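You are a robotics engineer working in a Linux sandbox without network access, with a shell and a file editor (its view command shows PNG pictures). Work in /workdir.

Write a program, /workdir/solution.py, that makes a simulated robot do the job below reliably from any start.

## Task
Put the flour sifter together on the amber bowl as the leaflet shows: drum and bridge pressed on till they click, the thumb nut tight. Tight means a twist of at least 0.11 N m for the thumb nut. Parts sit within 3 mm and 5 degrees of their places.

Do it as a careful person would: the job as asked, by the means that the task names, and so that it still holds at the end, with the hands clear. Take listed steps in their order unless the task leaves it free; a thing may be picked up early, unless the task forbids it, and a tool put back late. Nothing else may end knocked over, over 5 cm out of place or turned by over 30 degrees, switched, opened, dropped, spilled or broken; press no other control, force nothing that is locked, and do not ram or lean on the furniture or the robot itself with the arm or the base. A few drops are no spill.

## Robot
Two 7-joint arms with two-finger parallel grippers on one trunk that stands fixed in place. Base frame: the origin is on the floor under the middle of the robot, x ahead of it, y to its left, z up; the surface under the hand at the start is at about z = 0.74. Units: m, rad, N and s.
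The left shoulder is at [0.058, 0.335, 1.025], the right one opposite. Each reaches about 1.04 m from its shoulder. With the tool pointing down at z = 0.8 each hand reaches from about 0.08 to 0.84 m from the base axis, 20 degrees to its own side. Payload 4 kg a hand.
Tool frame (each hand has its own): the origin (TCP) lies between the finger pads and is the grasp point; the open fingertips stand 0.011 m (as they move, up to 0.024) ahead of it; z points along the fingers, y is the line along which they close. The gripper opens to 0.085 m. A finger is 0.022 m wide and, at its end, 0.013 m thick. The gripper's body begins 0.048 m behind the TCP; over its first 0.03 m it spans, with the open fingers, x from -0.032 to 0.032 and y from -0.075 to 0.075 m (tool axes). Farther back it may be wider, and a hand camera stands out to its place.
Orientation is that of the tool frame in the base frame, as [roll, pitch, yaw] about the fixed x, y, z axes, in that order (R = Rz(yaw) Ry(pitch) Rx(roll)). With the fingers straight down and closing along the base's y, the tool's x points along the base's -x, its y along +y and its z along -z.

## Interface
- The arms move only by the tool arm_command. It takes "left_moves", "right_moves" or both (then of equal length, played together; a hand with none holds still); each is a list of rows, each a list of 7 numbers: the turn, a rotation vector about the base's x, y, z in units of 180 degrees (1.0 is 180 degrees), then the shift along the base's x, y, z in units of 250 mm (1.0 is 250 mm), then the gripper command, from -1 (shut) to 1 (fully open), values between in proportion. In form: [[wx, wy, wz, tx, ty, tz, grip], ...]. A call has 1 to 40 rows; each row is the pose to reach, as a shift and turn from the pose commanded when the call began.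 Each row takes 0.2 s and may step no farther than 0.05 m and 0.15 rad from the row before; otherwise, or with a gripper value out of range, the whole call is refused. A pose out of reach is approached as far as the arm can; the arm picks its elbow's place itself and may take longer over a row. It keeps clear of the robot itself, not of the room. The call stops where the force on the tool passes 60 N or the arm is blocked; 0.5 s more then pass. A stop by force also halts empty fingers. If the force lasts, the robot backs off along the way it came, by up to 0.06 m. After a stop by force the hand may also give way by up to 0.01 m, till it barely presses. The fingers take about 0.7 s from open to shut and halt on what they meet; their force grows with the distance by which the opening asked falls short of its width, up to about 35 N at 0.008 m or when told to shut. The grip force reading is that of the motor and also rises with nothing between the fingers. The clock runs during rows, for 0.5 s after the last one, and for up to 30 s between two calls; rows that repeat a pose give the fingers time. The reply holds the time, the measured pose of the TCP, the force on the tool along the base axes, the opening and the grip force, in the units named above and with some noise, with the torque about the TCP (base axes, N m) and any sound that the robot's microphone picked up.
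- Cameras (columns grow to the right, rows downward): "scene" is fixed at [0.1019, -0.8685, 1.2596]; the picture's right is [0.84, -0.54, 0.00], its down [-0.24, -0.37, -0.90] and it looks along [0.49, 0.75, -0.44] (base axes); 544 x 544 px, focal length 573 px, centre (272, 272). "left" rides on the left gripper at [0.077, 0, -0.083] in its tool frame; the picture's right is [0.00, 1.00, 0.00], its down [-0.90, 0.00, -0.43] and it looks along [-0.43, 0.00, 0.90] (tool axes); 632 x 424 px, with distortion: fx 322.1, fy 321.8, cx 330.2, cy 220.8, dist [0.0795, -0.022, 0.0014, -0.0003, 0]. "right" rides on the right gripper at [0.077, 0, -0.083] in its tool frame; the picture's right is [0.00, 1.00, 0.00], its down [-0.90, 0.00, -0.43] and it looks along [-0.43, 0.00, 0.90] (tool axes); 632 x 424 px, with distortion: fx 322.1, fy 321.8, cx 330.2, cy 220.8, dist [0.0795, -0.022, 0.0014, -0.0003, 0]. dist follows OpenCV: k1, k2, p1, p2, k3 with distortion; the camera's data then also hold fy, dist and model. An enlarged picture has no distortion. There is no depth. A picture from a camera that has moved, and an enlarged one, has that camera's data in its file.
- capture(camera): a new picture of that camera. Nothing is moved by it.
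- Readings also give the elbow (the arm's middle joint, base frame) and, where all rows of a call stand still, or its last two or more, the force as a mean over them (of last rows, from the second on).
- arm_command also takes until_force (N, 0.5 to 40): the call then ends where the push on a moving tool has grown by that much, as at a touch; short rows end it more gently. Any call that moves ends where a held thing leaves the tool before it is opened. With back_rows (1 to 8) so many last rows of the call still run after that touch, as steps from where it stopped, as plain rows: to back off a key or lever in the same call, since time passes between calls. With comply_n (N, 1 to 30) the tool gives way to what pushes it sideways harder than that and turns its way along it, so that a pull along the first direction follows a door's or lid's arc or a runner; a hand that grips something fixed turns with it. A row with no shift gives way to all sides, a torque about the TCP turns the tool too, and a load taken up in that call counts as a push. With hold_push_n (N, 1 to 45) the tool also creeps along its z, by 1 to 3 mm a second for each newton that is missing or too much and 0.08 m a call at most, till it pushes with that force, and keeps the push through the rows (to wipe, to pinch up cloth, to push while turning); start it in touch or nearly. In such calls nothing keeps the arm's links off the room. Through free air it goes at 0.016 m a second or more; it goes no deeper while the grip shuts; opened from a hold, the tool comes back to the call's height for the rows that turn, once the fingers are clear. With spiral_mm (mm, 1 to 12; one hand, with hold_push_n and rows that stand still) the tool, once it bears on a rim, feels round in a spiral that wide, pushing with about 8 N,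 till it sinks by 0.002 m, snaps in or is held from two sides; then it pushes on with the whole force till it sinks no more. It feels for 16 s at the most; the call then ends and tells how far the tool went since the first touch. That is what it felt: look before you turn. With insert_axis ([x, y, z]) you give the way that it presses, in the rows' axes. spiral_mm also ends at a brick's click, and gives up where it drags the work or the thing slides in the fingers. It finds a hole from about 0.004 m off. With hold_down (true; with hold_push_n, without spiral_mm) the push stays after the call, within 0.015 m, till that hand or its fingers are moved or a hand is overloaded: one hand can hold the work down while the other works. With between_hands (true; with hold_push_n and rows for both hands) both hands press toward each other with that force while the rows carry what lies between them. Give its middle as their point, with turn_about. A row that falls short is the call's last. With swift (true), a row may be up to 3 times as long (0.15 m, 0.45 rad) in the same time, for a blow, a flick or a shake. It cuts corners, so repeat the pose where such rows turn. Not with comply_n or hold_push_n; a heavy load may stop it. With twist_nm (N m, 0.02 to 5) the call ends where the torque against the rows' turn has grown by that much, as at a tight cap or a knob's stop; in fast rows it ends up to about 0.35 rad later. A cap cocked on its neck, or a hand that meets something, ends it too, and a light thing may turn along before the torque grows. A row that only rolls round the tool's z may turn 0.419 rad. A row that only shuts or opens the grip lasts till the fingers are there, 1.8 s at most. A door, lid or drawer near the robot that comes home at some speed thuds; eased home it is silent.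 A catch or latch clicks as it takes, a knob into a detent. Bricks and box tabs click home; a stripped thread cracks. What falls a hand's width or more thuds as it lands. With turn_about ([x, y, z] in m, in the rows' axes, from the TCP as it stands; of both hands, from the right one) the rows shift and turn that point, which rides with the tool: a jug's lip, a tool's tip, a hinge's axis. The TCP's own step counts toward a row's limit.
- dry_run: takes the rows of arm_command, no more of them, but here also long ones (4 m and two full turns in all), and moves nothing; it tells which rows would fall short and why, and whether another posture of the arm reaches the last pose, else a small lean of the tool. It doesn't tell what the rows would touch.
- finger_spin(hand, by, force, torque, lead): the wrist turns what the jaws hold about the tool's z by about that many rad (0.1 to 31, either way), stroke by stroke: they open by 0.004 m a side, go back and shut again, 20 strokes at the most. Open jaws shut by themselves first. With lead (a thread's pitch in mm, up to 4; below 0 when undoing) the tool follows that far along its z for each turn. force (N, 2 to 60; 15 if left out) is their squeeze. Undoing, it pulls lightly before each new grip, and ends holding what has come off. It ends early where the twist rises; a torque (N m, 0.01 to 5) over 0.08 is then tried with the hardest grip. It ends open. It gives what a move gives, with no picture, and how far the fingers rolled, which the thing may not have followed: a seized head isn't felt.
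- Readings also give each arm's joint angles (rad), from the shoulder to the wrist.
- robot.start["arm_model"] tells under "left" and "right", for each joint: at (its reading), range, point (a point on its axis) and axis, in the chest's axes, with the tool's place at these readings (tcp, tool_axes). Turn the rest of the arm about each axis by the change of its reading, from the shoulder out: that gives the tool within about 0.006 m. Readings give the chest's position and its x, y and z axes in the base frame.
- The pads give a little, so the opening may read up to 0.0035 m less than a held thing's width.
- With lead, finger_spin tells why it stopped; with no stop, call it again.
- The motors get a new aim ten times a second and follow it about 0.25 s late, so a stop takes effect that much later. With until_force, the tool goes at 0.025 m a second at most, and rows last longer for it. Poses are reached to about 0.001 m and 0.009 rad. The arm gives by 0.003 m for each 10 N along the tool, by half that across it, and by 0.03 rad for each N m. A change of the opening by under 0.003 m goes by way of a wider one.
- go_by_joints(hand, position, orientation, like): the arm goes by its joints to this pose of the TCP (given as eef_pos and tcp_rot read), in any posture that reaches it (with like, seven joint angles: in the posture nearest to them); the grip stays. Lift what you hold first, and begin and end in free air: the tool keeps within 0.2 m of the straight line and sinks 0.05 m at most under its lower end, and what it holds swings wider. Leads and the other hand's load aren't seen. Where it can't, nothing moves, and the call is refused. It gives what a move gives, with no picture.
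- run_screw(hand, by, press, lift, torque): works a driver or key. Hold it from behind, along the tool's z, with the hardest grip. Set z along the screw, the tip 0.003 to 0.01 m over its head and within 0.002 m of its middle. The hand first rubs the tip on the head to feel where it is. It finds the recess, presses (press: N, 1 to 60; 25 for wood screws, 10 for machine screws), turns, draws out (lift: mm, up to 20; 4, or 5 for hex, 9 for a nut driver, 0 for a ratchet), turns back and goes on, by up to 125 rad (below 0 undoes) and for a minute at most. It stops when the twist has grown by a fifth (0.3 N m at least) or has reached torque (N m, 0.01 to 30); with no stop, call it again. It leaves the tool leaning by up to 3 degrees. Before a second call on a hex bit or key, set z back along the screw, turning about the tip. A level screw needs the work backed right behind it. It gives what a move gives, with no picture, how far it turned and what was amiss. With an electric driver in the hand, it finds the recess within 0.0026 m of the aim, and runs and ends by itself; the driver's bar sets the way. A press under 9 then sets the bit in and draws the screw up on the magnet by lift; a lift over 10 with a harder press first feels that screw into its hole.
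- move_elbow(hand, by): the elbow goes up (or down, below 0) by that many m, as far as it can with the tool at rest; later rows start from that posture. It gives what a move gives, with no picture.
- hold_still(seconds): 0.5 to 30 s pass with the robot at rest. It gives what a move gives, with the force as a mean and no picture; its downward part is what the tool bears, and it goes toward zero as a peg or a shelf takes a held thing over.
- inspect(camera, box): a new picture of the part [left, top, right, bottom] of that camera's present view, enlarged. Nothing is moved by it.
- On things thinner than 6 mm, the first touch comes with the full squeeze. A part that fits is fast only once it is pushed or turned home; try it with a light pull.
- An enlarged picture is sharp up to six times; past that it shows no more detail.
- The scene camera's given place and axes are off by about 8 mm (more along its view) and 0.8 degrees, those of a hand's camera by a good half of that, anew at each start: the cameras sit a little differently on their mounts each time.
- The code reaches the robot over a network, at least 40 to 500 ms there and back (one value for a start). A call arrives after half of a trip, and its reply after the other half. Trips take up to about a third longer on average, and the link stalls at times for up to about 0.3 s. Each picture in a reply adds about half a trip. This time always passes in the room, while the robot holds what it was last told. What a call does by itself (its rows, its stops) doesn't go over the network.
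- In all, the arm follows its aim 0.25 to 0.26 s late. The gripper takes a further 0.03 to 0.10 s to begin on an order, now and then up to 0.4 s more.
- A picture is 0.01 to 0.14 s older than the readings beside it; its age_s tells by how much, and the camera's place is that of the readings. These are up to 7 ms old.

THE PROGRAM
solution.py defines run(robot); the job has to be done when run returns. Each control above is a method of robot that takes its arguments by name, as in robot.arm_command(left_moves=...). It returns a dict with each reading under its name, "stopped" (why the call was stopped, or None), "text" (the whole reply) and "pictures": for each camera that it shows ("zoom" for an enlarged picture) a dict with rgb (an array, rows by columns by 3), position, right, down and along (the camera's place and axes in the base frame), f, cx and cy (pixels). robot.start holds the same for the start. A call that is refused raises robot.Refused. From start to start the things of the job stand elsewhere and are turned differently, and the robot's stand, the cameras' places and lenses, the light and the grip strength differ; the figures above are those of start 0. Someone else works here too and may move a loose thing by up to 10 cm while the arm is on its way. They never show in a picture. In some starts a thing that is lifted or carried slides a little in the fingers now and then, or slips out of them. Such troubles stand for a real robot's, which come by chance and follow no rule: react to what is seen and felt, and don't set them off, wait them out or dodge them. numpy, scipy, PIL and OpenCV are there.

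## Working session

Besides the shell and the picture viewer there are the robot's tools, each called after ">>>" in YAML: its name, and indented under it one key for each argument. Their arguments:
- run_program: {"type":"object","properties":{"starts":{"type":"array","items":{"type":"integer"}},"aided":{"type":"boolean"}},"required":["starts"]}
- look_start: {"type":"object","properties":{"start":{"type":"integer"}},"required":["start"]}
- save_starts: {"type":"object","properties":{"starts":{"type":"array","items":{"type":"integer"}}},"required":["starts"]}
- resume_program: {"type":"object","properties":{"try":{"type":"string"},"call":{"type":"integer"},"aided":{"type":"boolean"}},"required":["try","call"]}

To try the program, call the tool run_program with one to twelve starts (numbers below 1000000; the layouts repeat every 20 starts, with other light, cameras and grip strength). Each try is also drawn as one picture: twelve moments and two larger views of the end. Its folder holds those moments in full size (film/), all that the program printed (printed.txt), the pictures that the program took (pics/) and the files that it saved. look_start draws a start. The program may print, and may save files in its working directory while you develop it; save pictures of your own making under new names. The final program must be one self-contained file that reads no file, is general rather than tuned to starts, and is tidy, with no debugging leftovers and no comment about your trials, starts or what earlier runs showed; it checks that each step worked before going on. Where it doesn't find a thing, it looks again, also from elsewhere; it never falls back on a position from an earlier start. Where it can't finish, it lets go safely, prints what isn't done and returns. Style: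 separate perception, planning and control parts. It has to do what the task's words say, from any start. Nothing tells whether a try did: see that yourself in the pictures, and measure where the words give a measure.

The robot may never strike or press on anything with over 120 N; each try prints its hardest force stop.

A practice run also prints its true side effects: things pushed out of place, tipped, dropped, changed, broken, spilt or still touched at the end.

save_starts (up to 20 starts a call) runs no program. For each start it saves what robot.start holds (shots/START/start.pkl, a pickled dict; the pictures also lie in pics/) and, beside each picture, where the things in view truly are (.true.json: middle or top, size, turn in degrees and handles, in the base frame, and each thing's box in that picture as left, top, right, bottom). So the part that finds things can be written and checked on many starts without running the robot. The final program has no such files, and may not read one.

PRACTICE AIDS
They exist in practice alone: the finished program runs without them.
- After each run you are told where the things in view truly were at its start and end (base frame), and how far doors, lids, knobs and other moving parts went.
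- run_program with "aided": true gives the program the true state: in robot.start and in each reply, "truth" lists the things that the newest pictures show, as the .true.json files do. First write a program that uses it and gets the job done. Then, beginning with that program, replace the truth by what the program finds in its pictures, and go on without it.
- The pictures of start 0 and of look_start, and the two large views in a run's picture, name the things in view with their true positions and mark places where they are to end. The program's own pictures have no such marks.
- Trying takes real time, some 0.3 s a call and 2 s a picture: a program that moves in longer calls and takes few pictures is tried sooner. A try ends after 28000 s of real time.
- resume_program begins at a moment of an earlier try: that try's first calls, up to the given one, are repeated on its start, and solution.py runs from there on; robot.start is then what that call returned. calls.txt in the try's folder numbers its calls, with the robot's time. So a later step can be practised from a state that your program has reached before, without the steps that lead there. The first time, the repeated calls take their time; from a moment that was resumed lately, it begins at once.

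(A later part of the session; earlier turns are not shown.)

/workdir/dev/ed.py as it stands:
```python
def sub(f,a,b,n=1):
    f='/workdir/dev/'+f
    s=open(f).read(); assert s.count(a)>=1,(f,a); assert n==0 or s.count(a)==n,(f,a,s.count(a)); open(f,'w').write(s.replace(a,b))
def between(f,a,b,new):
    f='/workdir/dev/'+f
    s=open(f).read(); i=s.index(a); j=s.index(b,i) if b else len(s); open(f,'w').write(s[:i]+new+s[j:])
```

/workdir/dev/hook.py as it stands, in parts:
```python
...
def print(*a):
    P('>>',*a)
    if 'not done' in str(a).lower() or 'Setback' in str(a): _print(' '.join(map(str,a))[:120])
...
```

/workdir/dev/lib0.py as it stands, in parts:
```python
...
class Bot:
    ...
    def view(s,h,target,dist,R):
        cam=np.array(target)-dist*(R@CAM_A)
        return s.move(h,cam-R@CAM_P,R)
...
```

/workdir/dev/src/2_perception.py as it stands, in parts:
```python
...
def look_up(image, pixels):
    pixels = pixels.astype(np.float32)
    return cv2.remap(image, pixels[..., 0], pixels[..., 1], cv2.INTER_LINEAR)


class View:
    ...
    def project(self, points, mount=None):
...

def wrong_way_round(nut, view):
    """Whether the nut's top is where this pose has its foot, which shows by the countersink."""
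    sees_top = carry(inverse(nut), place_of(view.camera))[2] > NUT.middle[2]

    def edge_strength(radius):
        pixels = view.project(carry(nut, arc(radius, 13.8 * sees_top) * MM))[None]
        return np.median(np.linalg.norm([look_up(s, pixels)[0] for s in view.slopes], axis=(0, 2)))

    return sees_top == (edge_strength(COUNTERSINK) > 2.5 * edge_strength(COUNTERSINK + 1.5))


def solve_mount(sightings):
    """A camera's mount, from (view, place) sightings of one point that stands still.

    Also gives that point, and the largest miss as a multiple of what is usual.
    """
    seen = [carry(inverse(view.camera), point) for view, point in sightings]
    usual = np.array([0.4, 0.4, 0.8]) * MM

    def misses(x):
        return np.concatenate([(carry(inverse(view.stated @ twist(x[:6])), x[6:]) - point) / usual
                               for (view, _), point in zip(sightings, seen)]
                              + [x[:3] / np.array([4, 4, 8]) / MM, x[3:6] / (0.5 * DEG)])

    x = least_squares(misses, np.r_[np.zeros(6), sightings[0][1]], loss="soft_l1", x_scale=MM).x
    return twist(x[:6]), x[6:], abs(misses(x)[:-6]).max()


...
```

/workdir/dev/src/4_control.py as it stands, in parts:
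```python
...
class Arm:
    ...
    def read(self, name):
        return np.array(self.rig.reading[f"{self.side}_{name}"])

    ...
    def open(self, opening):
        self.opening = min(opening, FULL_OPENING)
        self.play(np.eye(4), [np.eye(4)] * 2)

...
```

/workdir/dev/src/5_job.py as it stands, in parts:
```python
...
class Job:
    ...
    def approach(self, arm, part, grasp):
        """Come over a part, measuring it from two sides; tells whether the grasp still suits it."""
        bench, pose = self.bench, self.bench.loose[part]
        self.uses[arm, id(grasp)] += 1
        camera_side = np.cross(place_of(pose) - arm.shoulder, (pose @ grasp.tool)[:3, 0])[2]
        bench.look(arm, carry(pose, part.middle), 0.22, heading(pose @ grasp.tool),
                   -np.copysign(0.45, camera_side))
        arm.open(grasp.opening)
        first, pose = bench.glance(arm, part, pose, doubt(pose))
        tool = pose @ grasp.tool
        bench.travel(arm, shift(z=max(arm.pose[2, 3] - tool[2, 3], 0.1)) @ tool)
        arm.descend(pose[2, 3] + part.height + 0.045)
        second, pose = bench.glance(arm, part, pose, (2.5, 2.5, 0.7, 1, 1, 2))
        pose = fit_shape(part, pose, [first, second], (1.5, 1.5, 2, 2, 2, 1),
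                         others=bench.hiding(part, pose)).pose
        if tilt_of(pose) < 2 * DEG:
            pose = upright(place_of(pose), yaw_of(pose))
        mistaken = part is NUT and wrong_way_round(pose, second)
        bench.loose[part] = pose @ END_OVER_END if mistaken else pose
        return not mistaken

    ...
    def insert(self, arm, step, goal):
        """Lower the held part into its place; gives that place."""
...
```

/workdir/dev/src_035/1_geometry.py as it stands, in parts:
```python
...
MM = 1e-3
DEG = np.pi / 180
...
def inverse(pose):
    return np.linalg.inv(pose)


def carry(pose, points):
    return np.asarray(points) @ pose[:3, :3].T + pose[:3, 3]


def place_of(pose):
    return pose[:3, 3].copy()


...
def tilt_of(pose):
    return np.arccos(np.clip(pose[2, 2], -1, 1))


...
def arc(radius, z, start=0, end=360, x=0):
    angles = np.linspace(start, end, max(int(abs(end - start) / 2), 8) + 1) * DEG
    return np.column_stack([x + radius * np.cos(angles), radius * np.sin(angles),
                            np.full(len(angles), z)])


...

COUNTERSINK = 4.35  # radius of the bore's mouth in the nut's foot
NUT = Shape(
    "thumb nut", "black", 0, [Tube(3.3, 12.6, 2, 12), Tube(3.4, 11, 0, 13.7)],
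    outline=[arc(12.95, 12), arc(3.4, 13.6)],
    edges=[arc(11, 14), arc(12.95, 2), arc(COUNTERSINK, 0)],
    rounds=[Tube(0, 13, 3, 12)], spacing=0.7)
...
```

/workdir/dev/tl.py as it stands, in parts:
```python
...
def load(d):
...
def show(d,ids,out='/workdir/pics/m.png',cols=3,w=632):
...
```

```bash
cd /workdir; cat dev/tl.py; grep -n ">>\|TRUE" runs/045_start620/out.txt | sed -n '/grasp thumb/,$p' | cut -c1-260 | head -60
```

```text
import sys, pickle, time, glob, os
import numpy as np
np.set_printoptions(precision=2, suppress=True, linewidth=220)
exec(''.join(open(f).read() for f in sorted(glob.glob('/workdir/dev/src/[0-3]_*.py'))))
SH={'bowl':BOWL,'collar':COLLAR,'disc':MESH,'drum':DRUM,'paddle':PADDLE,'bridge':BRIDGE,'crank':CRANK,'nut':NUT,'tray':TRAY}
def true_pose(t):
    n=t['name'].split()[-1]; c=np.array(t['centre'],float); c[2]-=t['size'][2]/2; y=t['yaw']*DEG
    if t['tilt']==0: c[2]=t['foot_top_z'][0]
    if n=='tray': y+=np.pi/2
    return upright(c,y)@{'drum':shift(0,-.0185,0),'crank':shift(-.0247,0,0)}.get(n,np.eye(4))
def draw(view,shape,pose,others=(),im=None,col=(0,255,0)):
    im=view.rgb.copy() if im is None else im
    t=trace_edges(view,shape,pose,4,others)
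    if t:
        w,c=nearest_peaks(t.response); k=w.shape[1]//2
        for p,a,b in zip(t.pixels,w[:,k],c[:,k]):
            cv2.circle(im,(int(p[0]*16),int(p[1]*16)),12,col if b*np.exp(-.5*a*a)>.2 else (255,0,255),-1,cv2.LINE_AA,4)
    return im
def sheet(ims,out,cols=4,w=480):
    ims=[cv2.resize(i,(w,int(w*421/632)),interpolation=cv2.INTER_AREA) for i in ims]
    while len(ims)%cols: ims.append(ims[0]*0)
    cv2.imwrite(out,np.vstack([np.hstack(ims[i:i+cols]) for i in range(0,len(ims),cols)])[...,::-1])
def six(a,b):
    return np.r_[(place_of(b)-place_of(a))/MM,rotation_between(a,b)/DEG]
NAMES={s.name:s for s in SH.values()}
def load(d):
    V,L=pickle.load(open(d+'/log.pkl','rb'))
    class Lazy(dict):
        def __missing__(self,i):
            r=V[i]; c=r['stated']
            pic=dict(rgb=cv2.imdecode(np.frombuffer(r['png'],np.uint8),1),position=c[:3,3],right=c[:3,0],down=c[:3,1],along=c[:3,2],f=r['focal'][0],fy=r['focal'][1],cx=r['centre'][0]+.5,cy=r['centre'][1]+.5,dist=r['lens'])
            v=View(pic,r['mount'],r['width']); v.truth=r['truth']; v.side=r['side']; v.id=i; self[i]=v; return v
    z=Lazy(); z.raw=V
    return z,L
def show(d,ids,out='/workdir/pics/m.png',cols=3,w=632):
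    V,L=load(d); ims=[]
    for i in ids:
        if isinstance(i,str): im=V[int(i[1:])].rgb.copy(); cv2.putText(im,i,(4,14),0,.5,(255,255,0)); ims.append(im); continue
        l=L[i]
        for k in l['views']:
            S=NAMES.get(l['shape']) or [s for s in globals().values() if isinstance(s,Shape) and s.name==l['shape']][0]
            im=draw(V[k],S,l['fit'][0],[(NAMES[n],p) for n,p in l['others'] if n in NAMES]); cv2.putText(im,f"#{i} {l['shape']} v{k}",(4,14),0,.5,(255,255,0)); ims.append(im)
    sheet(ims,out,cols,w)
424:>> grasp thumb nut 4.1 right
432:>> face right 0 [0]
439:>> in hand [ 0.62 -0.36 -0.25  0.02 -0.16 -0.  ]
443:>> Setback: the right arm was stopped on its way: DROP (0.502, -0.196, 0.747) 180.
478:>> survey {'thumb': [502, -196, 740], 'bowl': [549, -68, 741], 'colla': [549, -68, 791], 'mesh ': [549, -68, 804], 'drum': [549, -68, 807], 'paddl': [549, -68, 807], 'bridg': [549, -68, 854], 'crank': [549, -68, 878], 'tray': [510, -395, 740]}
479:>> truth {'bowl': ([0.548, -0.069, 0.77], 0), 'collar': ([0.549, -0.068, 0.803], 0), 'mesh d': ([0.549, -0.068, 0.813], 0), 'paddle': ([0.549, -0.068, 0.853], 1), 'crank': ([0.548, -0.041, 0.893], 9), 'drum': ([0.549, -0.087, 0.837], 0), 'bridge': ([0.549,
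483:>> grasp thumb nut 6.7 left
491:>> face right 0 [180]
498:>> in hand [-0.    0.53 -0.2   0.04 -0.15  0.  ]
502:>> in hand [ 0.43  0.14 -0.02  0.02 -0.02  0.  ]
511:>> seated [-0.56 -0.34 -3.86  0.22 -0.06 -0.  ]
519:>> checked thumb nut [ 0.    0.    0.   -1.92 -1.49 -0.03]
520:   TRUE thumb nut [0.549, -0.067, 0.895] 134.0 171 [0.886, 0.905]
523:>> grasp thumb nut 4.5 right
541:>> Setback: the thumb nut does not get tight.
557:>> survey {'bowl': [548, -70, 741], 'colla': [548, -70, 791], 'mesh ': [548, -70, 804], 'drum': [548, -70, 807], 'paddl': [548, -70, 807], 'bridg': [548, -70, 854], 'crank': [548, -70, 878], 'thumb': [548, -70, 889], 'tray': [510, -395, 740]}
558:>> truth {'bowl': ([0.548, -0.07, 0.77], 0), 'collar': ([0.548, -0.071, 0.803], 0), 'mesh d': ([0.547, -0.071, 0.813], 0), 'paddle': ([0.547, -0.07, 0.853], 1), 'crank': ([0.549, -0.044, 0.894], 4), 'drum': ([0.548, -0.09, 0.837], 0), 'bridge': ([0.548, -0
564:>> checked thumb nut [ 0.    0.   -0.45 -1.27 -0.57 -0.01]
565:   TRUE thumb nut [0.548, -0.069, 0.894] 107.0 177 [0.887, 0.902]
567:>> grasp thumb nut 4.8 right
587:>> Setback: the thumb nut does not get tight.
603:>> survey {'bowl': [548, -70, 741], 'colla': [548, -70, 791], 'mesh ': [548, -70, 803], 'drum': [548, -70, 807], 'paddl': [548, -70, 807], 'bridg': [548, -70, 854], 'crank': [548, -70, 878], 'thumb': [548, -70, 888], 'tray': [510, -395, 740]}
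604:>> truth {'bowl': ([0.548, -0.07, 0.77], 0), 'collar': ([0.547, -0.071, 0.803], 0), 'mesh d': ([0.547, -0.071, 0.813], 0), 'paddle': ([0.547, -0.071, 0.853], 1), 'crank': ([0.55, -0.044, 0.894], 3), 'drum': ([0.547, -0.09, 0.837], 0), 'bridge': ([0.547, -0
610:>> checked thumb nut [ 0.    0.    0.   -1.57  0.4   0.01]
611:   TRUE thumb nut [0.547, -0.071, 0.894] -15.0 177 [0.887, 0.902]
613:>> grasp thumb nut 4.8 right
631:>> Setback: the thumb nut does not get tight.
647:>> survey {'bowl': [547, -71, 741], 'colla': [547, -71, 791], 'mesh ': [547, -71, 804], 'drum': [547, -71, 807], 'paddl': [547, -71, 807], 'bridg': [547, -71, 854], 'crank': [547, -71, 878], 'thumb': [547, -71, 888], 'tray': [510, -395, 740]}
648:>> truth {'bowl': ([0.547, -0.07, 0.77], 0), 'collar': ([0.547, -0.071, 0.803], 0), 'mesh d': ([0.546, -0.071, 0.813], 0), 'paddle': ([0.547, -0.071, 0.853], 1), 'crank': ([0.552, -0.044, 0.894], 4), 'drum': ([0.547, -0.09, 0.837], 0), 'bridge': ([0.547, -
654:>> checked thumb nut [ 0.    0.   -0.59 -1.75  0.14  0.  ]
655:   TRUE thumb nut [0.547, -0.07, 0.894] -147.0 176 [0.886, 0.903]
657:>> grasp thumb nut 4.7 right
676:>> Setback: the thumb nut does not get tight.
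692:>> survey {'bowl': [547, -71, 741], 'colla': [547, -71, 791], 'mesh ': [547, -71, 804], 'drum': [547, -71, 807], 'paddl': [547, -71, 807], 'bridg': [547, -71, 855], 'crank': [547, -71, 878], 'thumb': [547, -71, 888], 'tray': [510, -395, 740]}
693:>> truth {'bowl': ([0.547, -0.071, 0.77], 0), 'collar': ([0.546, -0.072, 0.803], 0), 'mesh d': ([0.546, -0.072, 0.813], 0), 'paddle': ([0.546, -0.072, 0.853], 1), 'crank': ([0.553, -0.046, 0.894], 4), 'drum': ([0.547, -0.091, 0.837], 0), 'bridge': ([0.546,
699:>> checked thumb nut [ 0.    0.   -0.4  -1.75  0.15  0.  ]
700:   TRUE thumb nut [0.546, -0.071, 0.894] -28.0 176 [0.886, 0.902]
702:>> grasp thumb nut 4.8 right
720:>> Setback: the thumb nut does not get tight.
727:>> Not done: fitting the thumb nut
728:>> cpu 132 MB 255
```

```bash
cd /workdir; sed -n '424,440p;483,520p' runs/045_start620/out.txt | cut -c1-250; cat dev/t_face3.py
```

```text
>> grasp thumb nut 4.1 right
  c294 t496 arm_co r 13  p[ 463.4 -149.   972.5] f[-0.1, 0.5, -0.6] w36.4 q[ 1.3  0.8  1.2  1.5 -0.2  1.4 -1.8] e1.31 
  c295 t497 arm_co r 2  p[ 463.7 -149.2  972.2] f[0.1, -0.2, -0.6] w38.4 q[ 1.3  0.8  1.2  1.5 -0.2  1.4 -1.8] e1.31 
    fit#201 thumb nut v[72] at[ 474.6 -234.3  740.6] yaw-0.0 tilt0.9 d[ 0.2 -0.1 -0.1  0.9  0.6  0. ] sup0.80 col0.62
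  c297 t499 arm_co r 5  p[ 475.2 -234.1  972.3] f[-0.6, -1.0, -0.7] w38.4 q[ 0.9  0.5  1.1  1.7 -0.5  1.2 -1.3] e1.39 
  c298 t508 arm_co r 40 {'until_force': 4} p[ 474.  -232.9  799.3] f[-0.3, -0.3, 0.0] w38.4 q[ 0.8  0.7  0.8  1.9 -0.8  0.8 -1.1] e1.33 
    fit#202 thumb nut v[73] at[ 474.5 -235.   740.6] yaw-0.0 tilt0.4 d[-0.1 -0.7 -0.  -0.4  0.3  0. ] sup0.75 col0.73
    fit#203 thumb nut v[72, 73] at[ 474.5 -234.5  739.8] yaw-0.0 tilt0.7 d[ 0.   0.5 -0.8  0.4  0.   0. ] sup0.80 col0.68
>> face right 0 [0]
  c300 t509 arm_co r 2  p[ 474.6 -234.4  799.6] f[-0.5, -0.8, 0.0] w38.4 q[ 0.8  0.8  0.8  1.9 -0.8  0.8 -1.1] e1.33 
  c301 t512 arm_co r 12 {'until_force': 4} p[ 474.8 -234.9  765.7] f[-0.2, 0.4, -0.5] w38.4 q[ 0.7  0.8  0.8  2.  -0.8  0.7 -1. ] e1.31 
  c302 t513 arm_co r 2  p[ 474.8 -234.9  765.8] f[-0.8, 0.8, 0.1] w25.9 q[ 0.7  0.8  0.8  2.  -0.8  0.7 -1. ] e1.31 
  c303 t515 arm_co r 4  p[ 474.9 -234.5  780.7] f[-0.8, -0.4, -0.7] w25.9 q[ 0.7  0.8  0.8  1.9 -0.8  0.8 -1. ] e1.32 
    fit#204 thumb nut v[74] at[ 475.  -234.7  755. ] yaw-0.0 tilt0.2 d[ 0.4 -0.6  0.3  0.2 -0.   0. ] sup0.73 col0.77
    fit#205 thumb nut v[74] at[ 475.  -235.   755.4] yaw0.0 tilt0.2 d[ 0.4 -0.9  0.7  0.2 -0.1  0.1] sup0.74 col0.77
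>> in hand [ 0.62 -0.36 -0.25  0.02 -0.16 -0.  ]
  c305 t518 arm_co r 10  p[ 478.  -224.   963.7] f[0.7, 0.3, 0.2] w30.0 q[ 0.9  0.5  1.   1.7 -0.5  1.2 -1.3] e1.39 | heard: thud
>> grasp thumb nut 6.7 left
  c347 t577 arm_co l 19  p[ 535.1 -123.9  975.1] f[0.7, -0.7, 0.1] w46.0 q[ 0.7  0.8  0.3  1.  -0.7  1.3  1.2] e1.32 
  c348 t578 arm_co l 2  p[ 535.3 -123.4  975.1] f[0.3, -0.1, -0.6] w37.9 q[ 0.7  0.8  0.3  1.  -0.7  1.3  1.2] e1.32 
    fit#226 thumb nut v[85] at[ 502.1 -196.1  740.4] yaw-0.0 tilt0.2 d[-0.2 -0.4  0.2  0.1  0.4  0. ] sup0.76 col0.54
  c350 t580 arm_co l 5  p[ 500.8 -195.3  973.9] f[0.7, 0.9, -0.6] w37.9 q[ 0.9  1.1  0.4  0.2 -0.4  1.8  0.7] e1.20 
  c351 t589 arm_co l 40 {'until_force': 4} p[ 501.9 -195.   800.6] f[0.5, -0.1, -0.8] w37.9 q[ 1.   1.2  0.4  0.7 -0.4  1.3  0.9] e1.19 
    fit#227 thumb nut v[86] at[ 501.6 -196.3  740.3] yaw-0.0 tilt0.1 d[-0.5 -0.1 -0.1 -0.   0.1  0. ] sup0.63 col0.58
    fit#228 thumb nut v[85, 86] at[ 502.  -196.3  739.6] yaw0.0 tilt0.4 d[ 0.4  0.  -0.7 -0.1 -0.2 -0. ] sup0.62 col0.59
>> face right 0 [180]
  c353 t590 arm_co l 2  p[ 502.4 -196.4  801.5] f[0.4, 0.4, 0.5] w37.9 q[ 1.   1.2  0.4  0.7 -0.4  1.3  0.9] e1.19 
  c354 t593 arm_co l 12 {'until_force': 4} p[ 501.5 -196.9  765. ] f[-0.1, -0.1, 0.2] w37.9 q[ 1.   1.2  0.4  0.7 -0.4  1.3  0.9] e1.17 
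  c355 t595 arm_co l 2  p[ 502.  -196.7  764.9] f[0.2, -0.1, 1.4] w25.3 q[ 1.   1.2  0.4  0.7 -0.4  1.3  0.9] e1.17 
  c356 t596 arm_co l 4  p[ 501.2 -197.   780.5] f[-0.5, 0.0, 0.3] w25.3 q[ 1.   1.2  0.4  0.7 -0.4  1.3  0.9] e1.18 
    fit#229 thumb nut v[87] at[ 500.7 -196.6  755.4] yaw0.0 tilt0.2 d[-0.5  0.   0.2  0.1 -0.  -0. ] sup0.64 col0.64
    fit#230 thumb nut v[87] at[ 500.8 -196.8  755.8] yaw-0.0 tilt0.4 d[-0.5 -0.2  0.6  0.2 -0.2 -0. ] sup0.65 col0.64
>> in hand [-0.    0.53 -0.2   0.04 -0.15  0.  ]
  c358 t600 arm_co l 16  p[549.5 -68.2 963.2] f[-0.6, 0.2, -0.5] w25.3 q[ 0.8  0.9  0.5  0.8 -0.4  1.5  1.1] e1.29 
    fit#231 thumb nut v[88] at[548.8 -68.2 938.2] yaw0.1 tilt0.1 d[-0.1 -0.4  0.   0.  -0.  -0. ] sup0.69 col0.84
    fit#232 thumb nut v[88] at[548.9 -68.4 938.4] yaw0.1 tilt0.3 d[-0.1 -0.6  0.3  0.  -0.3 -0. ] sup0.66 col0.84
>> in hand [ 0.43  0.14 -0.02  0.02 -0.02  0.  ]
    fit#233 bridge v[88] at[548.1 -68.3 854.3] yaw-0.3 tilt0.0 d[-1.  -0.6 -0.1  0.   0.  -0. ] sup0.92 col0.69
  c360 t602 arm_co l 3  p[549.1 -68.7 943.4] f[-1.1, 0.1, 0.5] w25.3 q[ 0.9  0.9  0.5  0.9 -0.4  1.5  1.1] e1.29 
  c361 t603 arm_co l 1  p[549.3 -68.6 944.2] f[0.1, -0.3, -0.7] w25.3 q[ 0.9  0.9  0.5  0.9 -0.4  1.5  1.1] e1.29 
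  c362 t604 arm_co l 1  p[549.3 -68.6 944.1] f[0.0, 0.5, 0.2] w25.3 q[ 0.9  0.9  0.5  0.9 -0.4  1.5  1.1] e1.29 
  c363 t604 arm_co l 1  p[549.  -67.6 944.3] f[0.0, -0.1, 0.0] w25.3 q[ 0.9  0.9  0.5  0.9 -0.4  1.4  1.1] e1.29 
  c364 t605 arm_co l 1  p[548.  -68.  943.2] f[-0.3, 1.5, -0.7] w25.3 q[ 0.9  0.9  0.5  0.9 -0.4  1.4  1.1] e1.29 
  c365 t606 arm_co l 1  p[548.1 -67.8 943.4] f[0.3, -0.1, 0.3] w25.3 q[ 0.9  0.9  0.5  0.9 -0.4  1.4  1.1] e1.29 
  c366 t612 arm_co l 29 {'until_force': 3} p[548.2 -68.7 915.5] f[0.2, 0.5, -1.0] w25.3 q[ 0.9  0.9  0.4  0.9 -0.4  1.4  1.1] e1.29 
>> seated [-0.56 -0.34 -3.86  0.22 -0.06 -0.  ]
  c367 t614 arm_co l 2  p[548.2 -68.7 915.6] f[-0.2, -0.1, 0.6] w38.2 q[ 0.9  0.9  0.4  0.9 -0.4  1.4  1.1] e1.29 
  c368 t615 arm_co l 5  p[548.9 -67.2 966.2] f[-0.2, -0.1, 1.3] w38.2 q[ 0.8  0.9  0.5  0.8 -0.4  1.5  1.1] e1.30 
  c370 t618 arm_co l 8  p[ 577.2   11.5 1001.9] f[0.1, 0.4, 0.1] w38.2 q[ 0.3  0.8  0.2  1.  -0.8  1.5  1.5] e1.32 
  c373 t620 arm_co l 8  p[ 515.7  -60.4 1029.7] f[0.3, 0.4, 0.1] w38.2 q[ 1.1  0.6  0.5  1.2 -0.2  1.2  1. ] e1.37 
    fit#234 thumb nut v[89, 90] at[548.8 -66.7 888.8] yaw0.0 tilt2.4 d[ 0.7  1.6 -5.6 -1.9 -1.5  0. ] sup0.57 col0.64
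    fit#235 paddle v[89, 90] at[548.9 -68.  806.7] yaw-0.1 tilt1.0 d[ 0.1 -1.3 -0.3 -0.6 -0.8 -0.1] sup0.78 col0.34
    fit#236 crank v[89, 90] at[548.7 -66.7 877.6] yaw89.6 tilt7.0 d[-0.   0.  -0.1 -6.8 -1.7 -0.2] sup0.89 col0.48
>> checked thumb nut [ 0.    0.    0.   -1.92 -1.49 -0.03]
   TRUE thumb nut [0.549, -0.067, 0.895] 134.0 171 [0.886, 0.905]
exec(open('/workdir/dev/tl.py').read().replace("exec(''.join(open(f).read()","exec(''.join(open(f).read().replace('return sees_top == (edge_s','return sees_top, edge_strength(COUNTERSINK)/edge_strength(COUNTERSINK+1.5), (edge_s')"))
for d in [x for a in sys.argv[1:] for x in sorted(glob.glob('/workdir/runs/'+a))]:
    if not os.path.exists(d+'/log.pkl'): continue
    V,L=load(d)
    for i,l in enumerate(L):
        if l['shape']=='thumb nut' and len(l['views'])==2 and l['spread'][0]==1.5:
            v=V[l['views'][1]]; t=[t for n,t in v.truth.items() if 'nut' in n][0]; r=wrong_way_round(l['fit'][0],v)
            print(f"{d[-3:]}:t{t['tilt']}:{int(r[0])}:{r[1]:.1f}",end='  ')
```

```bash
cd /workdir; python3 - <<'E'
exec(open('dev/tl.py').read())
show('runs/045_start620',['v72','v73','v74','v85','v86','v87'])
E
python3 dev/t_face3.py '045_*' '044_*'
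```

```text
612:t0:1:1.1  612:t0:1:0.9  613:t0:1:1.5  613:t180:1:12.6  613:t180:0:22.1  613:t90:1:1.0  613:t0:1:1.2  614:t0:1:1.2  614:t180:1:28.5  614:t180:0:23.7  614:t90:1:1.1  614:t0:1:1.1  616:t0:1:1.2  616:t180:1:45.9  616:t180:0:22.3  616:t90:1:1.0  616:t0:1:2.1  617:t0:1:1.4  617:t0:1:1.0  618:t0:1:0.8  618:t0:1:0.9  620:t0:1:1.2  620:t180:1:2.2  621:t0:1:0.9  621:t0:1:0.9  622:t0:1:1.0  622:t0:1:1.1  623:t0:1:1.2  623:t0:1:1.7  600:t0:1:1.2  601:t0:1:1.0  602:t0:1:1.3  603:t0:1:1.2  604:t0:1:1.2  605:t0:1:1.6  606:t0:1:1.3  607:t0:1:1.1  608:t0:1:1.0  609:t0:1:1.5  610:t0:1:1.1  611:t0:1:1.3  
```

View /workdir/pics/m.png

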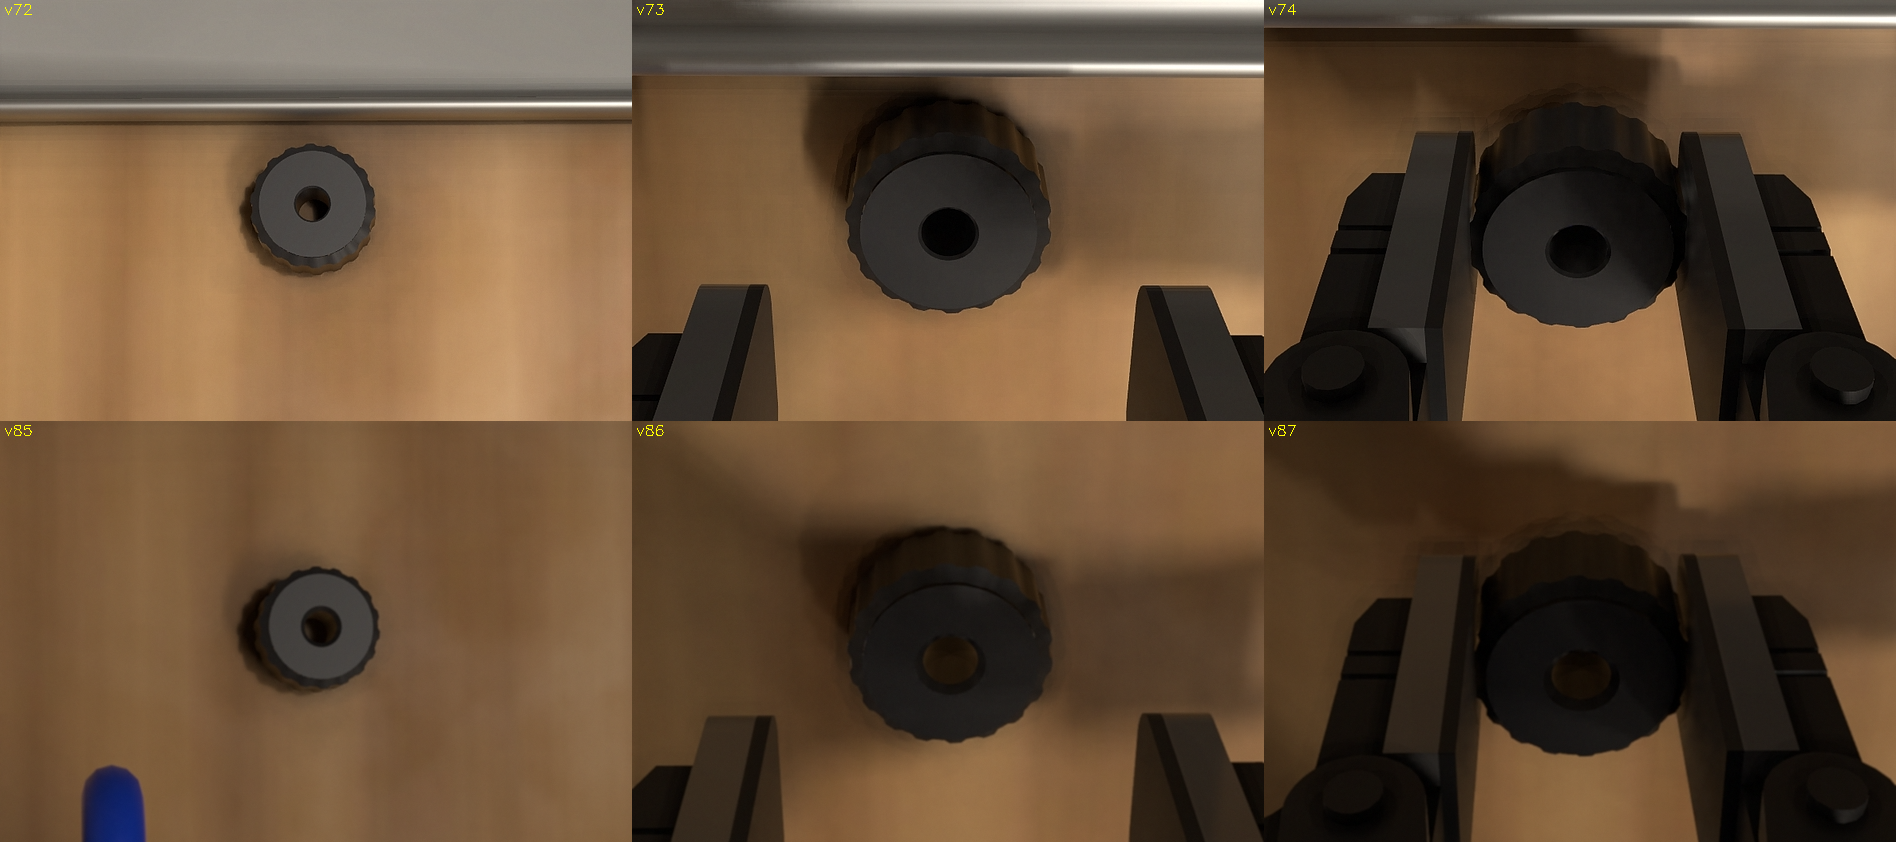

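```bash
cd /workdir; cat > dev/t_face4.py <<'E'
exec(open('/workdir/dev/tl.py').read())
def prof(nut,view,radii):
    sees_top = carry(inverse(nut), place_of(view.camera))[2] > NUT.middle[2]
    out=[]
    for r in radii:
        pixels = view.project(carry(nut, arc(r, 13.8 * sees_top) * MM))[None]
        out.append(np.median(np.linalg.norm([look_up(s, pixels)[0] for s in view.slopes], axis=(0, 2))))
    return sees_top,np.array(out)
R=np.arange(2.6,6.3,0.125)
rows=[]
for d in [x for a in sys.argv[1:] for x in sorted(glob.glob('/workdir/runs/'+a))]:
    if not os.path.exists(d+'/log.pkl'): continue
    try: V,L=load(d)
    except Exception: continue
    for i,l in enumerate(L):
        if l['shape']=='thumb nut' and len(l['views'])==2 and l['spread'][0]==1.5:
            try:
                vs=[V[k] for k in l['views']]; t=[t for n,t in vs[1].truth.items() if 'nut' in n][0]
            except Exception: continue
            rows.append((d[-12:],i,t['tilt'],tilt_of(l['fit'][0])/DEG,[prof(l['fit'][0],v,R) for v in vs],l['fit'][1]))
pickle.dump((R,rows),open('/workdir/dev/face.pkl','wb')); print(len(rows))
E
time python3 dev/t_face4.py '02[5-9]_*' '03*' '04*'
python3 - <<'E'
import pickle,numpy as np
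np.set_printoptions(precision=1,suppress=True,linewidth=220)
R,rows=pickle.load(open('/workdir/dev/face.pkl','rb'))
print(R)
for tt in (0,180):
    sel=[r for r in rows if abs(r[2]-tt)<20 and abs(r[3]-90)>45]
    print(tt,len(sel))
    for k in (0,1):
        P=np.array([r[4][k][1]/r[4][k][1].max() for r in sel])
        print(np.median(P,0)*10)
E
```

```text
160
[2.6 2.7 2.9 3.  3.1 3.2 3.4 3.5 3.6 3.7 3.9 4.  4.1 4.2 4.3 4.5 4.6 4.7 4.8 5.  5.1 5.2 5.3 5.5 5.6 5.7 5.8 6.  6.1 6.2]
0 108
[0.8 0.9 1.1 1.8 3.6 7.  8.8 8.1 7.5 9.  7.7 4.  1.1 0.3 0.3 0.2 0.2 0.2 0.2 0.2 0.2 0.2 0.2 0.2 0.2 0.2 0.2 0.2 0.2 0.2]
[0.7 0.7 0.8 1.3 2.8 6.5 9.8 7.5 5.9 7.4 6.7 3.  0.8 0.5 0.4 0.4 0.3 0.3 0.3 0.3 0.3 0.3 0.3 0.3 0.3 0.3 0.3 0.3 0.3 0.3]
180 10
[3.  2.4 2.5 3.5 4.  5.5 5.4 4.2 3.3 3.1 2.7 3.3 5.4 7.6 9.8 8.7 5.5 2.9 1.3 0.6 0.5 0.4 0.4 0.4 0.4 0.4 0.4 0.4 0.4 0.4]
[ 2.1  2.3  2.4  2.2  2.   1.8  1.5  1.7  1.2  1.1  1.6  2.   4.   8.  10.   7.4  3.8  1.1  0.6  0.5  0.5  0.4  0.5  0.4  0.4  0.5  0.5  0.4  0.4  0.4]
real	0m14.351s
user	0m11.336s
sys	0m2.142s
```

```bash
cd /workdir; python3 - <<'E'
import pickle,numpy as np
np.set_printoptions(precision=2,suppress=True,linewidth=220)
R,rows=pickle.load(open('/workdir/dev/face.pkl','rb'))
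a,b=np.argmin(abs(R-4.35)),np.argmin(abs(R-3.73))
for tt in (0,180,90):
    sel=[r for r in rows if abs(r[2]-tt)<20 and (abs(r[3]-90)>45)==(tt!=90)]
    print(tt,len(sel))
    for k in (0,1):
        q=np.array([r[4][k][1][a]/r[4][k][1][b] for r in sel]); print(k,np.sort(q) if len(q)<60 else (np.sort(q)[:3],np.sort(q)[-10:]))
    q=np.array([sum(r[4][k][1][a] for k in (0,1))/sum(r[4][k][1][b] for k in (0,1)) for r in sel]); print('sum',np.sort(q) if len(q)<60 else (np.sort(q)[:3],np.sort(q)[-10:]))
    if tt==90:
        for r in sel: print(r[0],r[1],[int(r[4][k][0]) for k in (0,1)],[round(float(r[4][k][1][a]/r[4][k][1][b]),2) for k in (0,1)],round(float(r[4][1][1][a]/r[4][1][1][np.argmin(abs(R-5.85))]),1),round(r[5],2))
E
```

```text
0 108
0 (array([0.01, 0.01, 0.01], dtype=float32), array([0.09, 0.11, 0.12, 0.12, 0.13, 0.15, 0.17, 0.2 , 0.21, 0.22], dtype=float32))
1 (array([0.01, 0.01, 0.01], dtype=float32), array([0.2 , 0.2 , 0.21, 0.21, 0.23, 0.24, 0.25, 0.31, 0.32, 0.4 ], dtype=float32))
sum (array([0.02, 0.02, 0.02], dtype=float32), array([0.08, 0.08, 0.08, 0.08, 0.09, 0.09, 0.09, 0.1 , 0.1 , 0.14], dtype=float32))
180 10
0 [ 0.6   0.76  1.85  1.91  2.82  3.52  4.76  5.73 12.45 14.9 ]
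1 [ 0.34  1.41  4.02  4.38  8.61  8.95  9.27 10.98 12.36 13.16]
sum [2.43 2.68 3.03 4.36 4.57 4.67 5.09 6.61 6.96 7.55]
90 42
0 [0.13 0.14 0.15 0.16 0.16 0.16 0.18 0.2  0.22 0.23 0.23 0.24 0.27 0.28 0.32 0.36 0.41 0.42 0.42 0.49 0.53 0.7  0.76 0.83 1.02 1.05 1.07 1.11 1.13 1.13 1.15 1.18 1.21 1.21 1.24 1.32 1.42 2.07 2.14 2.3  2.67 3.83]
1 [0.11 0.13 0.16 0.18 0.18 0.19 0.23 0.27 0.29 0.31 0.32 0.35 0.36 0.37 0.37 0.38 0.38 0.39 0.41 0.41 1.11 1.18 1.2  1.22 1.25 1.41 1.41 1.52 1.53 1.65 1.8  1.8  1.85 1.9  2.13 2.23 2.28 2.33 2.82 2.93 3.83 4.13]
sum [0.19 0.29 0.38 0.42 0.43 0.48 0.51 0.53 0.6  0.63 0.63 0.72 0.73 0.77 0.78 0.8  0.81 0.81 0.82 0.85 0.87 0.92 0.92 0.93 0.93 0.93 0.95 0.97 0.98 0.99 1.04 1.09 1.1  1.11 1.12 1.16 1.22 1.31 1.38 1.42 1.6  2.12]
034_start504 328 [0, 1] [0.15, 1.11] 5.7 0.75
034_start504 412 [0, 1] [2.07, 0.27] 1.1 0.75
034_start505 278 [0, 1] [0.24, 1.41] 3.5 0.64
034_start505 439 [1, 1] [0.49, 1.8] 3.3 0.75
034_start506 209 [1, 0] [0.23, 2.33] 34.2 0.86
034_start506 301 [0, 1] [1.32, 0.18] 1.2 0.81
034_start507 240 [1, 0] [0.53, 1.85] 11.9 0.73
035_start508 282 [1, 0] [0.2, 1.22] 15.0 0.79
035_start508 355 [0, 1] [2.3, 0.23] 1.1 0.8
035_start509 375 [0, 1] [0.22, 1.2] 2.8 0.68
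035_start509 378 [0, 1] [1.02, 0.19] 1.1 0.78
035_start510 214 [1, 0] [0.13, 2.93] 17.6 0.84
035_start510 286 [1, 1] [1.42, 1.8] 6.9 0.68
035_start510 289 [0, 1] [3.83, 0.32] 1.2 0.85
035_start511 237 [0, 1] [0.42, 1.53] 5.3 0.56
035_start512 210 [1, 0] [0.16, 1.18] 17.5 0.78
035_start512 288 [0, 1] [1.24, 0.29] 1.1 0.69
035_start513 217 [0, 1] [0.18, 1.52] 5.2 0.7
036_start511 320 [0, 1] [1.05, 0.41] 1.2 0.79
036_start511 346 [0, 1] [1.13, 0.37] 1.1 0.81
036_start512 269 [0, 1] [0.42, 1.25] 6.9 0.58
036_start512 330 [1, 0] [0.7, 2.13] 4.0 0.8
036_start512 335 [1, 1] [1.07, 0.18] 1.3 0.73
036_start512 340 [1, 0] [0.14, 2.28] 3.8 0.73
036_start512 345 [1, 1] [0.27, 0.13] 1.3 0.76
036_start513 219 [1, 0] [0.16, 1.65] 20.2 0.82
036_start513 291 [1, 0] [0.32, 2.82] 4.7 0.71
036_start513 296 [1, 1] [0.36, 0.16] 1.0 0.7
036_start514 195 [0, 1] [0.41, 1.41] 5.8 0.6
036_start514 259 [0, 1] [1.15, 0.36] 1.2 0.84
036_start514 264 [1, 0] [0.28, 4.13] 11.0 0.78
036_start514 269 [0, 1] [1.21, 0.39] 1.2 0.8
036_start515 220 [1, 0] [1.18, 0.11] 1.6 0.74
036_start515 286 [1, 1] [0.76, 2.23] 6.5 0.72
036_start515 289 [0, 1] [0.83, 0.31] 1.1 0.79
036_start516 253 [0, 1] [0.16, 1.9] 5.1 0.74
036_start516 319 [1, 0] [0.23, 3.83] 9.7 0.79
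036_start516 324 [0, 1] [2.14, 0.38] 1.1 0.81
036_start516 329 [0, 1] [2.67, 0.41] 1.1 0.79
045_start613 284 [0, 1] [1.21, 0.37] 1.0 0.83
045_start614 284 [0, 1] [1.11, 0.38] 1.1 0.76
045_start616 378 [0, 1] [1.13, 0.35] 1.0 0.65
```

```bash
cd /workdir; python3 - <<'E'
import pickle,numpy as np
np.set_printoptions(precision=1,suppress=True,linewidth=220)
R,rows=pickle.load(open('/workdir/dev/face.pkl','rb'))
a,b,c=np.argmin(abs(R-4.35)),np.argmin(abs(R-3.73)),np.argmin(abs(R-5.85))
for tt in (0,180,90):
    sel=[r for r in rows if abs(r[2]-tt)<20 and (abs(r[3]-90)>45)==(tt!=90)]
    def want(r):
        if tt==90: return r[4][1][0]==(r[4][1][1][a]>2.5*r[4][1][1][c])
        return abs(r[2]-r[3])>90
    q=np.array([(1 if want(r) else -1)*sum((1 if s else -1)*np.log(p[a]/p[b]/0.65) for s,p in r[4]) for r in sel]); print(tt,np.sort(q)[:20])
E
```

```text
0 [3.  3.3 3.6 3.7 3.8 3.8 3.9 3.9 4.1 4.1 4.1 4.1 4.2 4.2 4.2 4.3 4.3 4.3 4.3 4.3]
180 [1.5 2.7 2.9 3.  3.9 4.1 4.1 4.3 4.8 4.8]
90 [0.7 0.8 0.9 1.  1.1 1.1 1.1 1.1 1.1 1.2 1.2 1.2 1.2 1.2 1.3 1.4 1.5 1.7 1.7 1.7]
```

```bash
cd /workdir; python3 - <<'E'
import sys; sys.path.insert(0,'dev')
from ed import *
between('src/2_perception.py','def wrong_way_round','def solve_mount','''def wrong_way_round(nut, views):
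    """Whether the nut's top is where this pose has its foot, whose bore has the wider mouth."""
    evidence = 0.0
    for view in views:
        sees_top = carry(inverse(nut), place_of(view.camera))[2] > NUT.middle[2]
        rims = [carry(nut, arc(mouth, 13.8 * sees_top) * MM) for mouth in (TOP_MOUTH, FOOT_MOUTH)]
        slopes = [look_up(slope, view.project(np.array(rims))) for slope in view.slopes]
        top, foot = np.median(np.linalg.norm(slopes, axis=(0, 3)), axis=1) + 1e-4
        evidence += (1 if sees_top else -1) * np.log(1.5 * foot / top)
    return evidence > 0


''')
sub('src/1_geometry.py',"COUNTERSINK = 4.35  # radius of the bore's mouth in the nut's foot","TOP_MOUTH, FOOT_MOUTH = 3.73, 4.35  # radii of the countersinks at the ends of the nut's bore")
sub('src/1_geometry.py',"arc(COUNTERSINK, 0)","arc(FOOT_MOUTH, 0)")
sub('src/5_job.py',"wrong_way_round(pose, second)","wrong_way_round(pose, [first, second])")
E
cat dev/ed.py; grep -n -A14 "def wrong_way_round" dev/src/2_perception.py; grep -n ">>\|TRUE" runs/045_start619/out.txt | sed -n '/grasp crank/,$p' | cut -c1-330 | head -40; cat dev/e17.py
```

```text
def sub(f,a,b,n=1):
    f='/workdir/dev/'+f
    s=open(f).read(); assert s.count(a)>=1,(f,a); assert n==0 or s.count(a)==n,(f,a,s.count(a)); open(f,'w').write(s.replace(a,b))
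def between(f,a,b,new):
    f='/workdir/dev/'+f
    s=open(f).read(); i=s.index(a); j=s.index(b,i) if b else len(s); open(f,'w').write(s[:i]+new+s[j:])
362:def wrong_way_round(nut, views):
363-    """Whether the nut's top is where this pose has its foot, whose bore has the wider mouth."""
364-    evidence = 0.0
365-    for view in views:
366-        sees_top = carry(inverse(nut), place_of(view.camera))[2] > NUT.middle[2]
367-        rims = [carry(nut, arc(mouth, 13.8 * sees_top) * MM) for mouth in (TOP_MOUTH, FOOT_MOUTH)]
368-        slopes = [look_up(slope, view.project(np.array(rims))) for slope in view.slopes]
369-        top, foot = np.median(np.linalg.norm(slopes, axis=(0, 3)), axis=1) + 1e-4
370-        evidence += (1 if sees_top else -1) * np.log(1.5 * foot / top)
371-    return evidence > 0
372-
373-
374-def solve_mount(sightings):
375-    """A camera's mount, from (view, place) sightings of one point that stands still.
376-
431:>> grasp crank 7.0 right
445:>> in hand [-0.22  0.53  0.14  0.16  0.06  0.  ]
449:>> Setback: the right arm was stopped on its way: DROP (0.732, 0.013, 0.749) 140.
577:>> survey {'crank': [731, 43, 743], 'thumb': [548, -596, 739], 'bowl': [456, -108, 741], 'colla': [456, -108, 791], 'mesh ': [456, -108, 803], 'drum': [456, -108, 807], 'paddl': [456, -108, 807], 'bridg': [456, -108, 854], 'tray': [558, -395, 740]}
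578:>> truth {'bowl': ([0.456, -0.108, 0.77], 0), 'collar': ([0.456, -0.109, 0.803], 0), 'mesh d': ([0.456, -0.109, 0.813], 0), 'paddle': ([0.457, -0.109, 0.853], 0), 'crank': ([0.732, 0.013, 0.749], 140), 'drum': ([0.456, -0.128, 0.837], 0), 'bridge': ([0.456, -0.109, 0.865], 0), 'thumb ': ([0.548, -0.596, 0.747], 0)}
582:>> grasp crank 14.1 left
589:>> Setback: the crank is not where it was.
715:>> survey {'crank': [729, 42, 744], 'thumb': [548, -596, 739], 'bowl': [456, -108, 741], 'colla': [456, -108, 791], 'mesh ': [456, -108, 803], 'drum': [456, -108, 807], 'paddl': [456, -108, 807], 'bridg': [456, -108, 854], 'tray': [558, -395, 740]}
716:>> truth {'bowl': ([0.456, -0.108, 0.77], 0), 'collar': ([0.456, -0.109, 0.803], 0), 'mesh d': ([0.456, -0.109, 0.813], 0), 'paddle': ([0.457, -0.109, 0.853], 0), 'crank': ([0.732, 0.013, 0.749], 140), 'drum': ([0.456, -0.128, 0.837], 0), 'bridge': ([0.456, -0.109, 0.865], 0), 'thumb ': ([0.548, -0.596, 0.747], 0)}
720:>> grasp crank 13.2 left
731:>> Setback: the left hand met something on its way down.
858:>> survey {'crank': [734, 45, 743], 'thumb': [548, -596, 740], 'bowl': [457, -108, 741], 'colla': [457, -108, 791], 'mesh ': [457, -108, 803], 'drum': [457, -108, 807], 'paddl': [457, -108, 807], 'bridg': [457, -108, 854], 'tray': [561, -395, 740]}
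859:>> truth {'bowl': ([0.456, -0.108, 0.77], 0), 'collar': ([0.456, -0.109, 0.803], 0), 'mesh d': ([0.456, -0.109, 0.813], 0), 'paddle': ([0.457, -0.109, 0.853], 0), 'crank': ([0.733, 0.013, 0.75], 134), 'drum': ([0.456, -0.128, 0.837], 0), 'bridge': ([0.456, -0.109, 0.865], 0), 'thumb ': ([0.548, -0.596, 0.747], 0)}
863:>> grasp crank 22.6 left
870:>> Setback: the crank is not where it was.
997:>> survey {'crank': [728, 43, 755], 'thumb': [548, -596, 740], 'bowl': [456, -108, 741], 'colla': [456, -108, 791], 'mesh ': [456, -108, 804], 'drum': [456, -108, 807], 'paddl': [456, -108, 807], 'bridg': [456, -108, 854], 'tray': [558, -395, 740]}
998:>> truth {'bowl': ([0.456, -0.108, 0.77], 0), 'collar': ([0.456, -0.109, 0.803], 0), 'mesh d': ([0.456, -0.109, 0.813], 0), 'paddle': ([0.457, -0.109, 0.853], 0), 'crank': ([0.733, 0.013, 0.75], 134), 'drum': ([0.456, -0.128, 0.837], 0), 'bridge': ([0.456, -0.109, 0.865], 0), 'thumb ': ([0.548, -0.596, 0.747], 0)}
1000:>> grasp crank 17.2 left
1002:>> grasp crank 31.2 left
1005:>> grasp crank 17.4 right
1007:>> grasp crank 31.3 right
1017:>> Setback: the left hand met something on its way down.
1142:>> survey {'crank': [728, 41, 754], 'thumb': [548, -596, 740], 'bowl': [456, -108, 741], 'colla': [456, -108, 791], 'mesh ': [456, -108, 803], 'drum': [456, -108, 807], 'paddl': [456, -108, 807], 'bridg': [456, -108, 854], 'tray': [558, -395, 740]}
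1143:>> truth {'bowl': ([0.456, -0.108, 0.77], 0), 'collar': ([0.456, -0.109, 0.803], 0), 'mesh d': ([0.456, -0.109, 0.813], 0), 'paddle': ([0.457, -0.109, 0.853], 0), 'crank': ([0.734, 0.013, 0.75], 133), 'drum': ([0.456, -0.128, 0.837], 0), 'bridge': ([0.456, -0.109, 0.865], 0), 'thumb ': ([0.548, -0.596, 0.747], 0)}
1146:>> grasp crank 25.3 left
1148:>> grasp crank 31.3 left
1151:>> grasp crank 17.4 right
1153:>> grasp crank 31.4 right
1163:>> Setback: the right hand met something on its way down.
1167:>> Not done: fitting the crank, thumb nut
1168:>> cpu 334 MB 334

_todo = {CRANK, NUT}
_play0 = Arm.play
def _play(self, start, poses, **o):
    if self.load and self.load.part in _todo and len(poses) > 8 and not o:
        part = self.load.part; _todo.discard(part)
        k = int(np.random.default_rng(int(start[0, 3] * 1e6)).integers(6, 13))
        rows = self.rows(start, poses)[self.side + '_moves'][:k + 3]
        for r in rows[min(k, len(rows) - 3):]: r[6] = 2 * (self.width + 0.004) / FULL_OPENING - 1
        self.rig.call('arm_command', **{self.side + '_moves': rows}); self.shut(); self.shut()
        self.rig.call('capture', camera='scene'); self.rig.call('capture', camera=self.side)
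        t = [t for n, t in _truth.items() if n.split()[-1] == part.name.split()[-1]][0]
        return f"DROP {t['centre']} {t['tilt']}".replace('[', '(').replace(']', ')')
    return _play0(self, start, poses, **o)
Arm.play = _play
```

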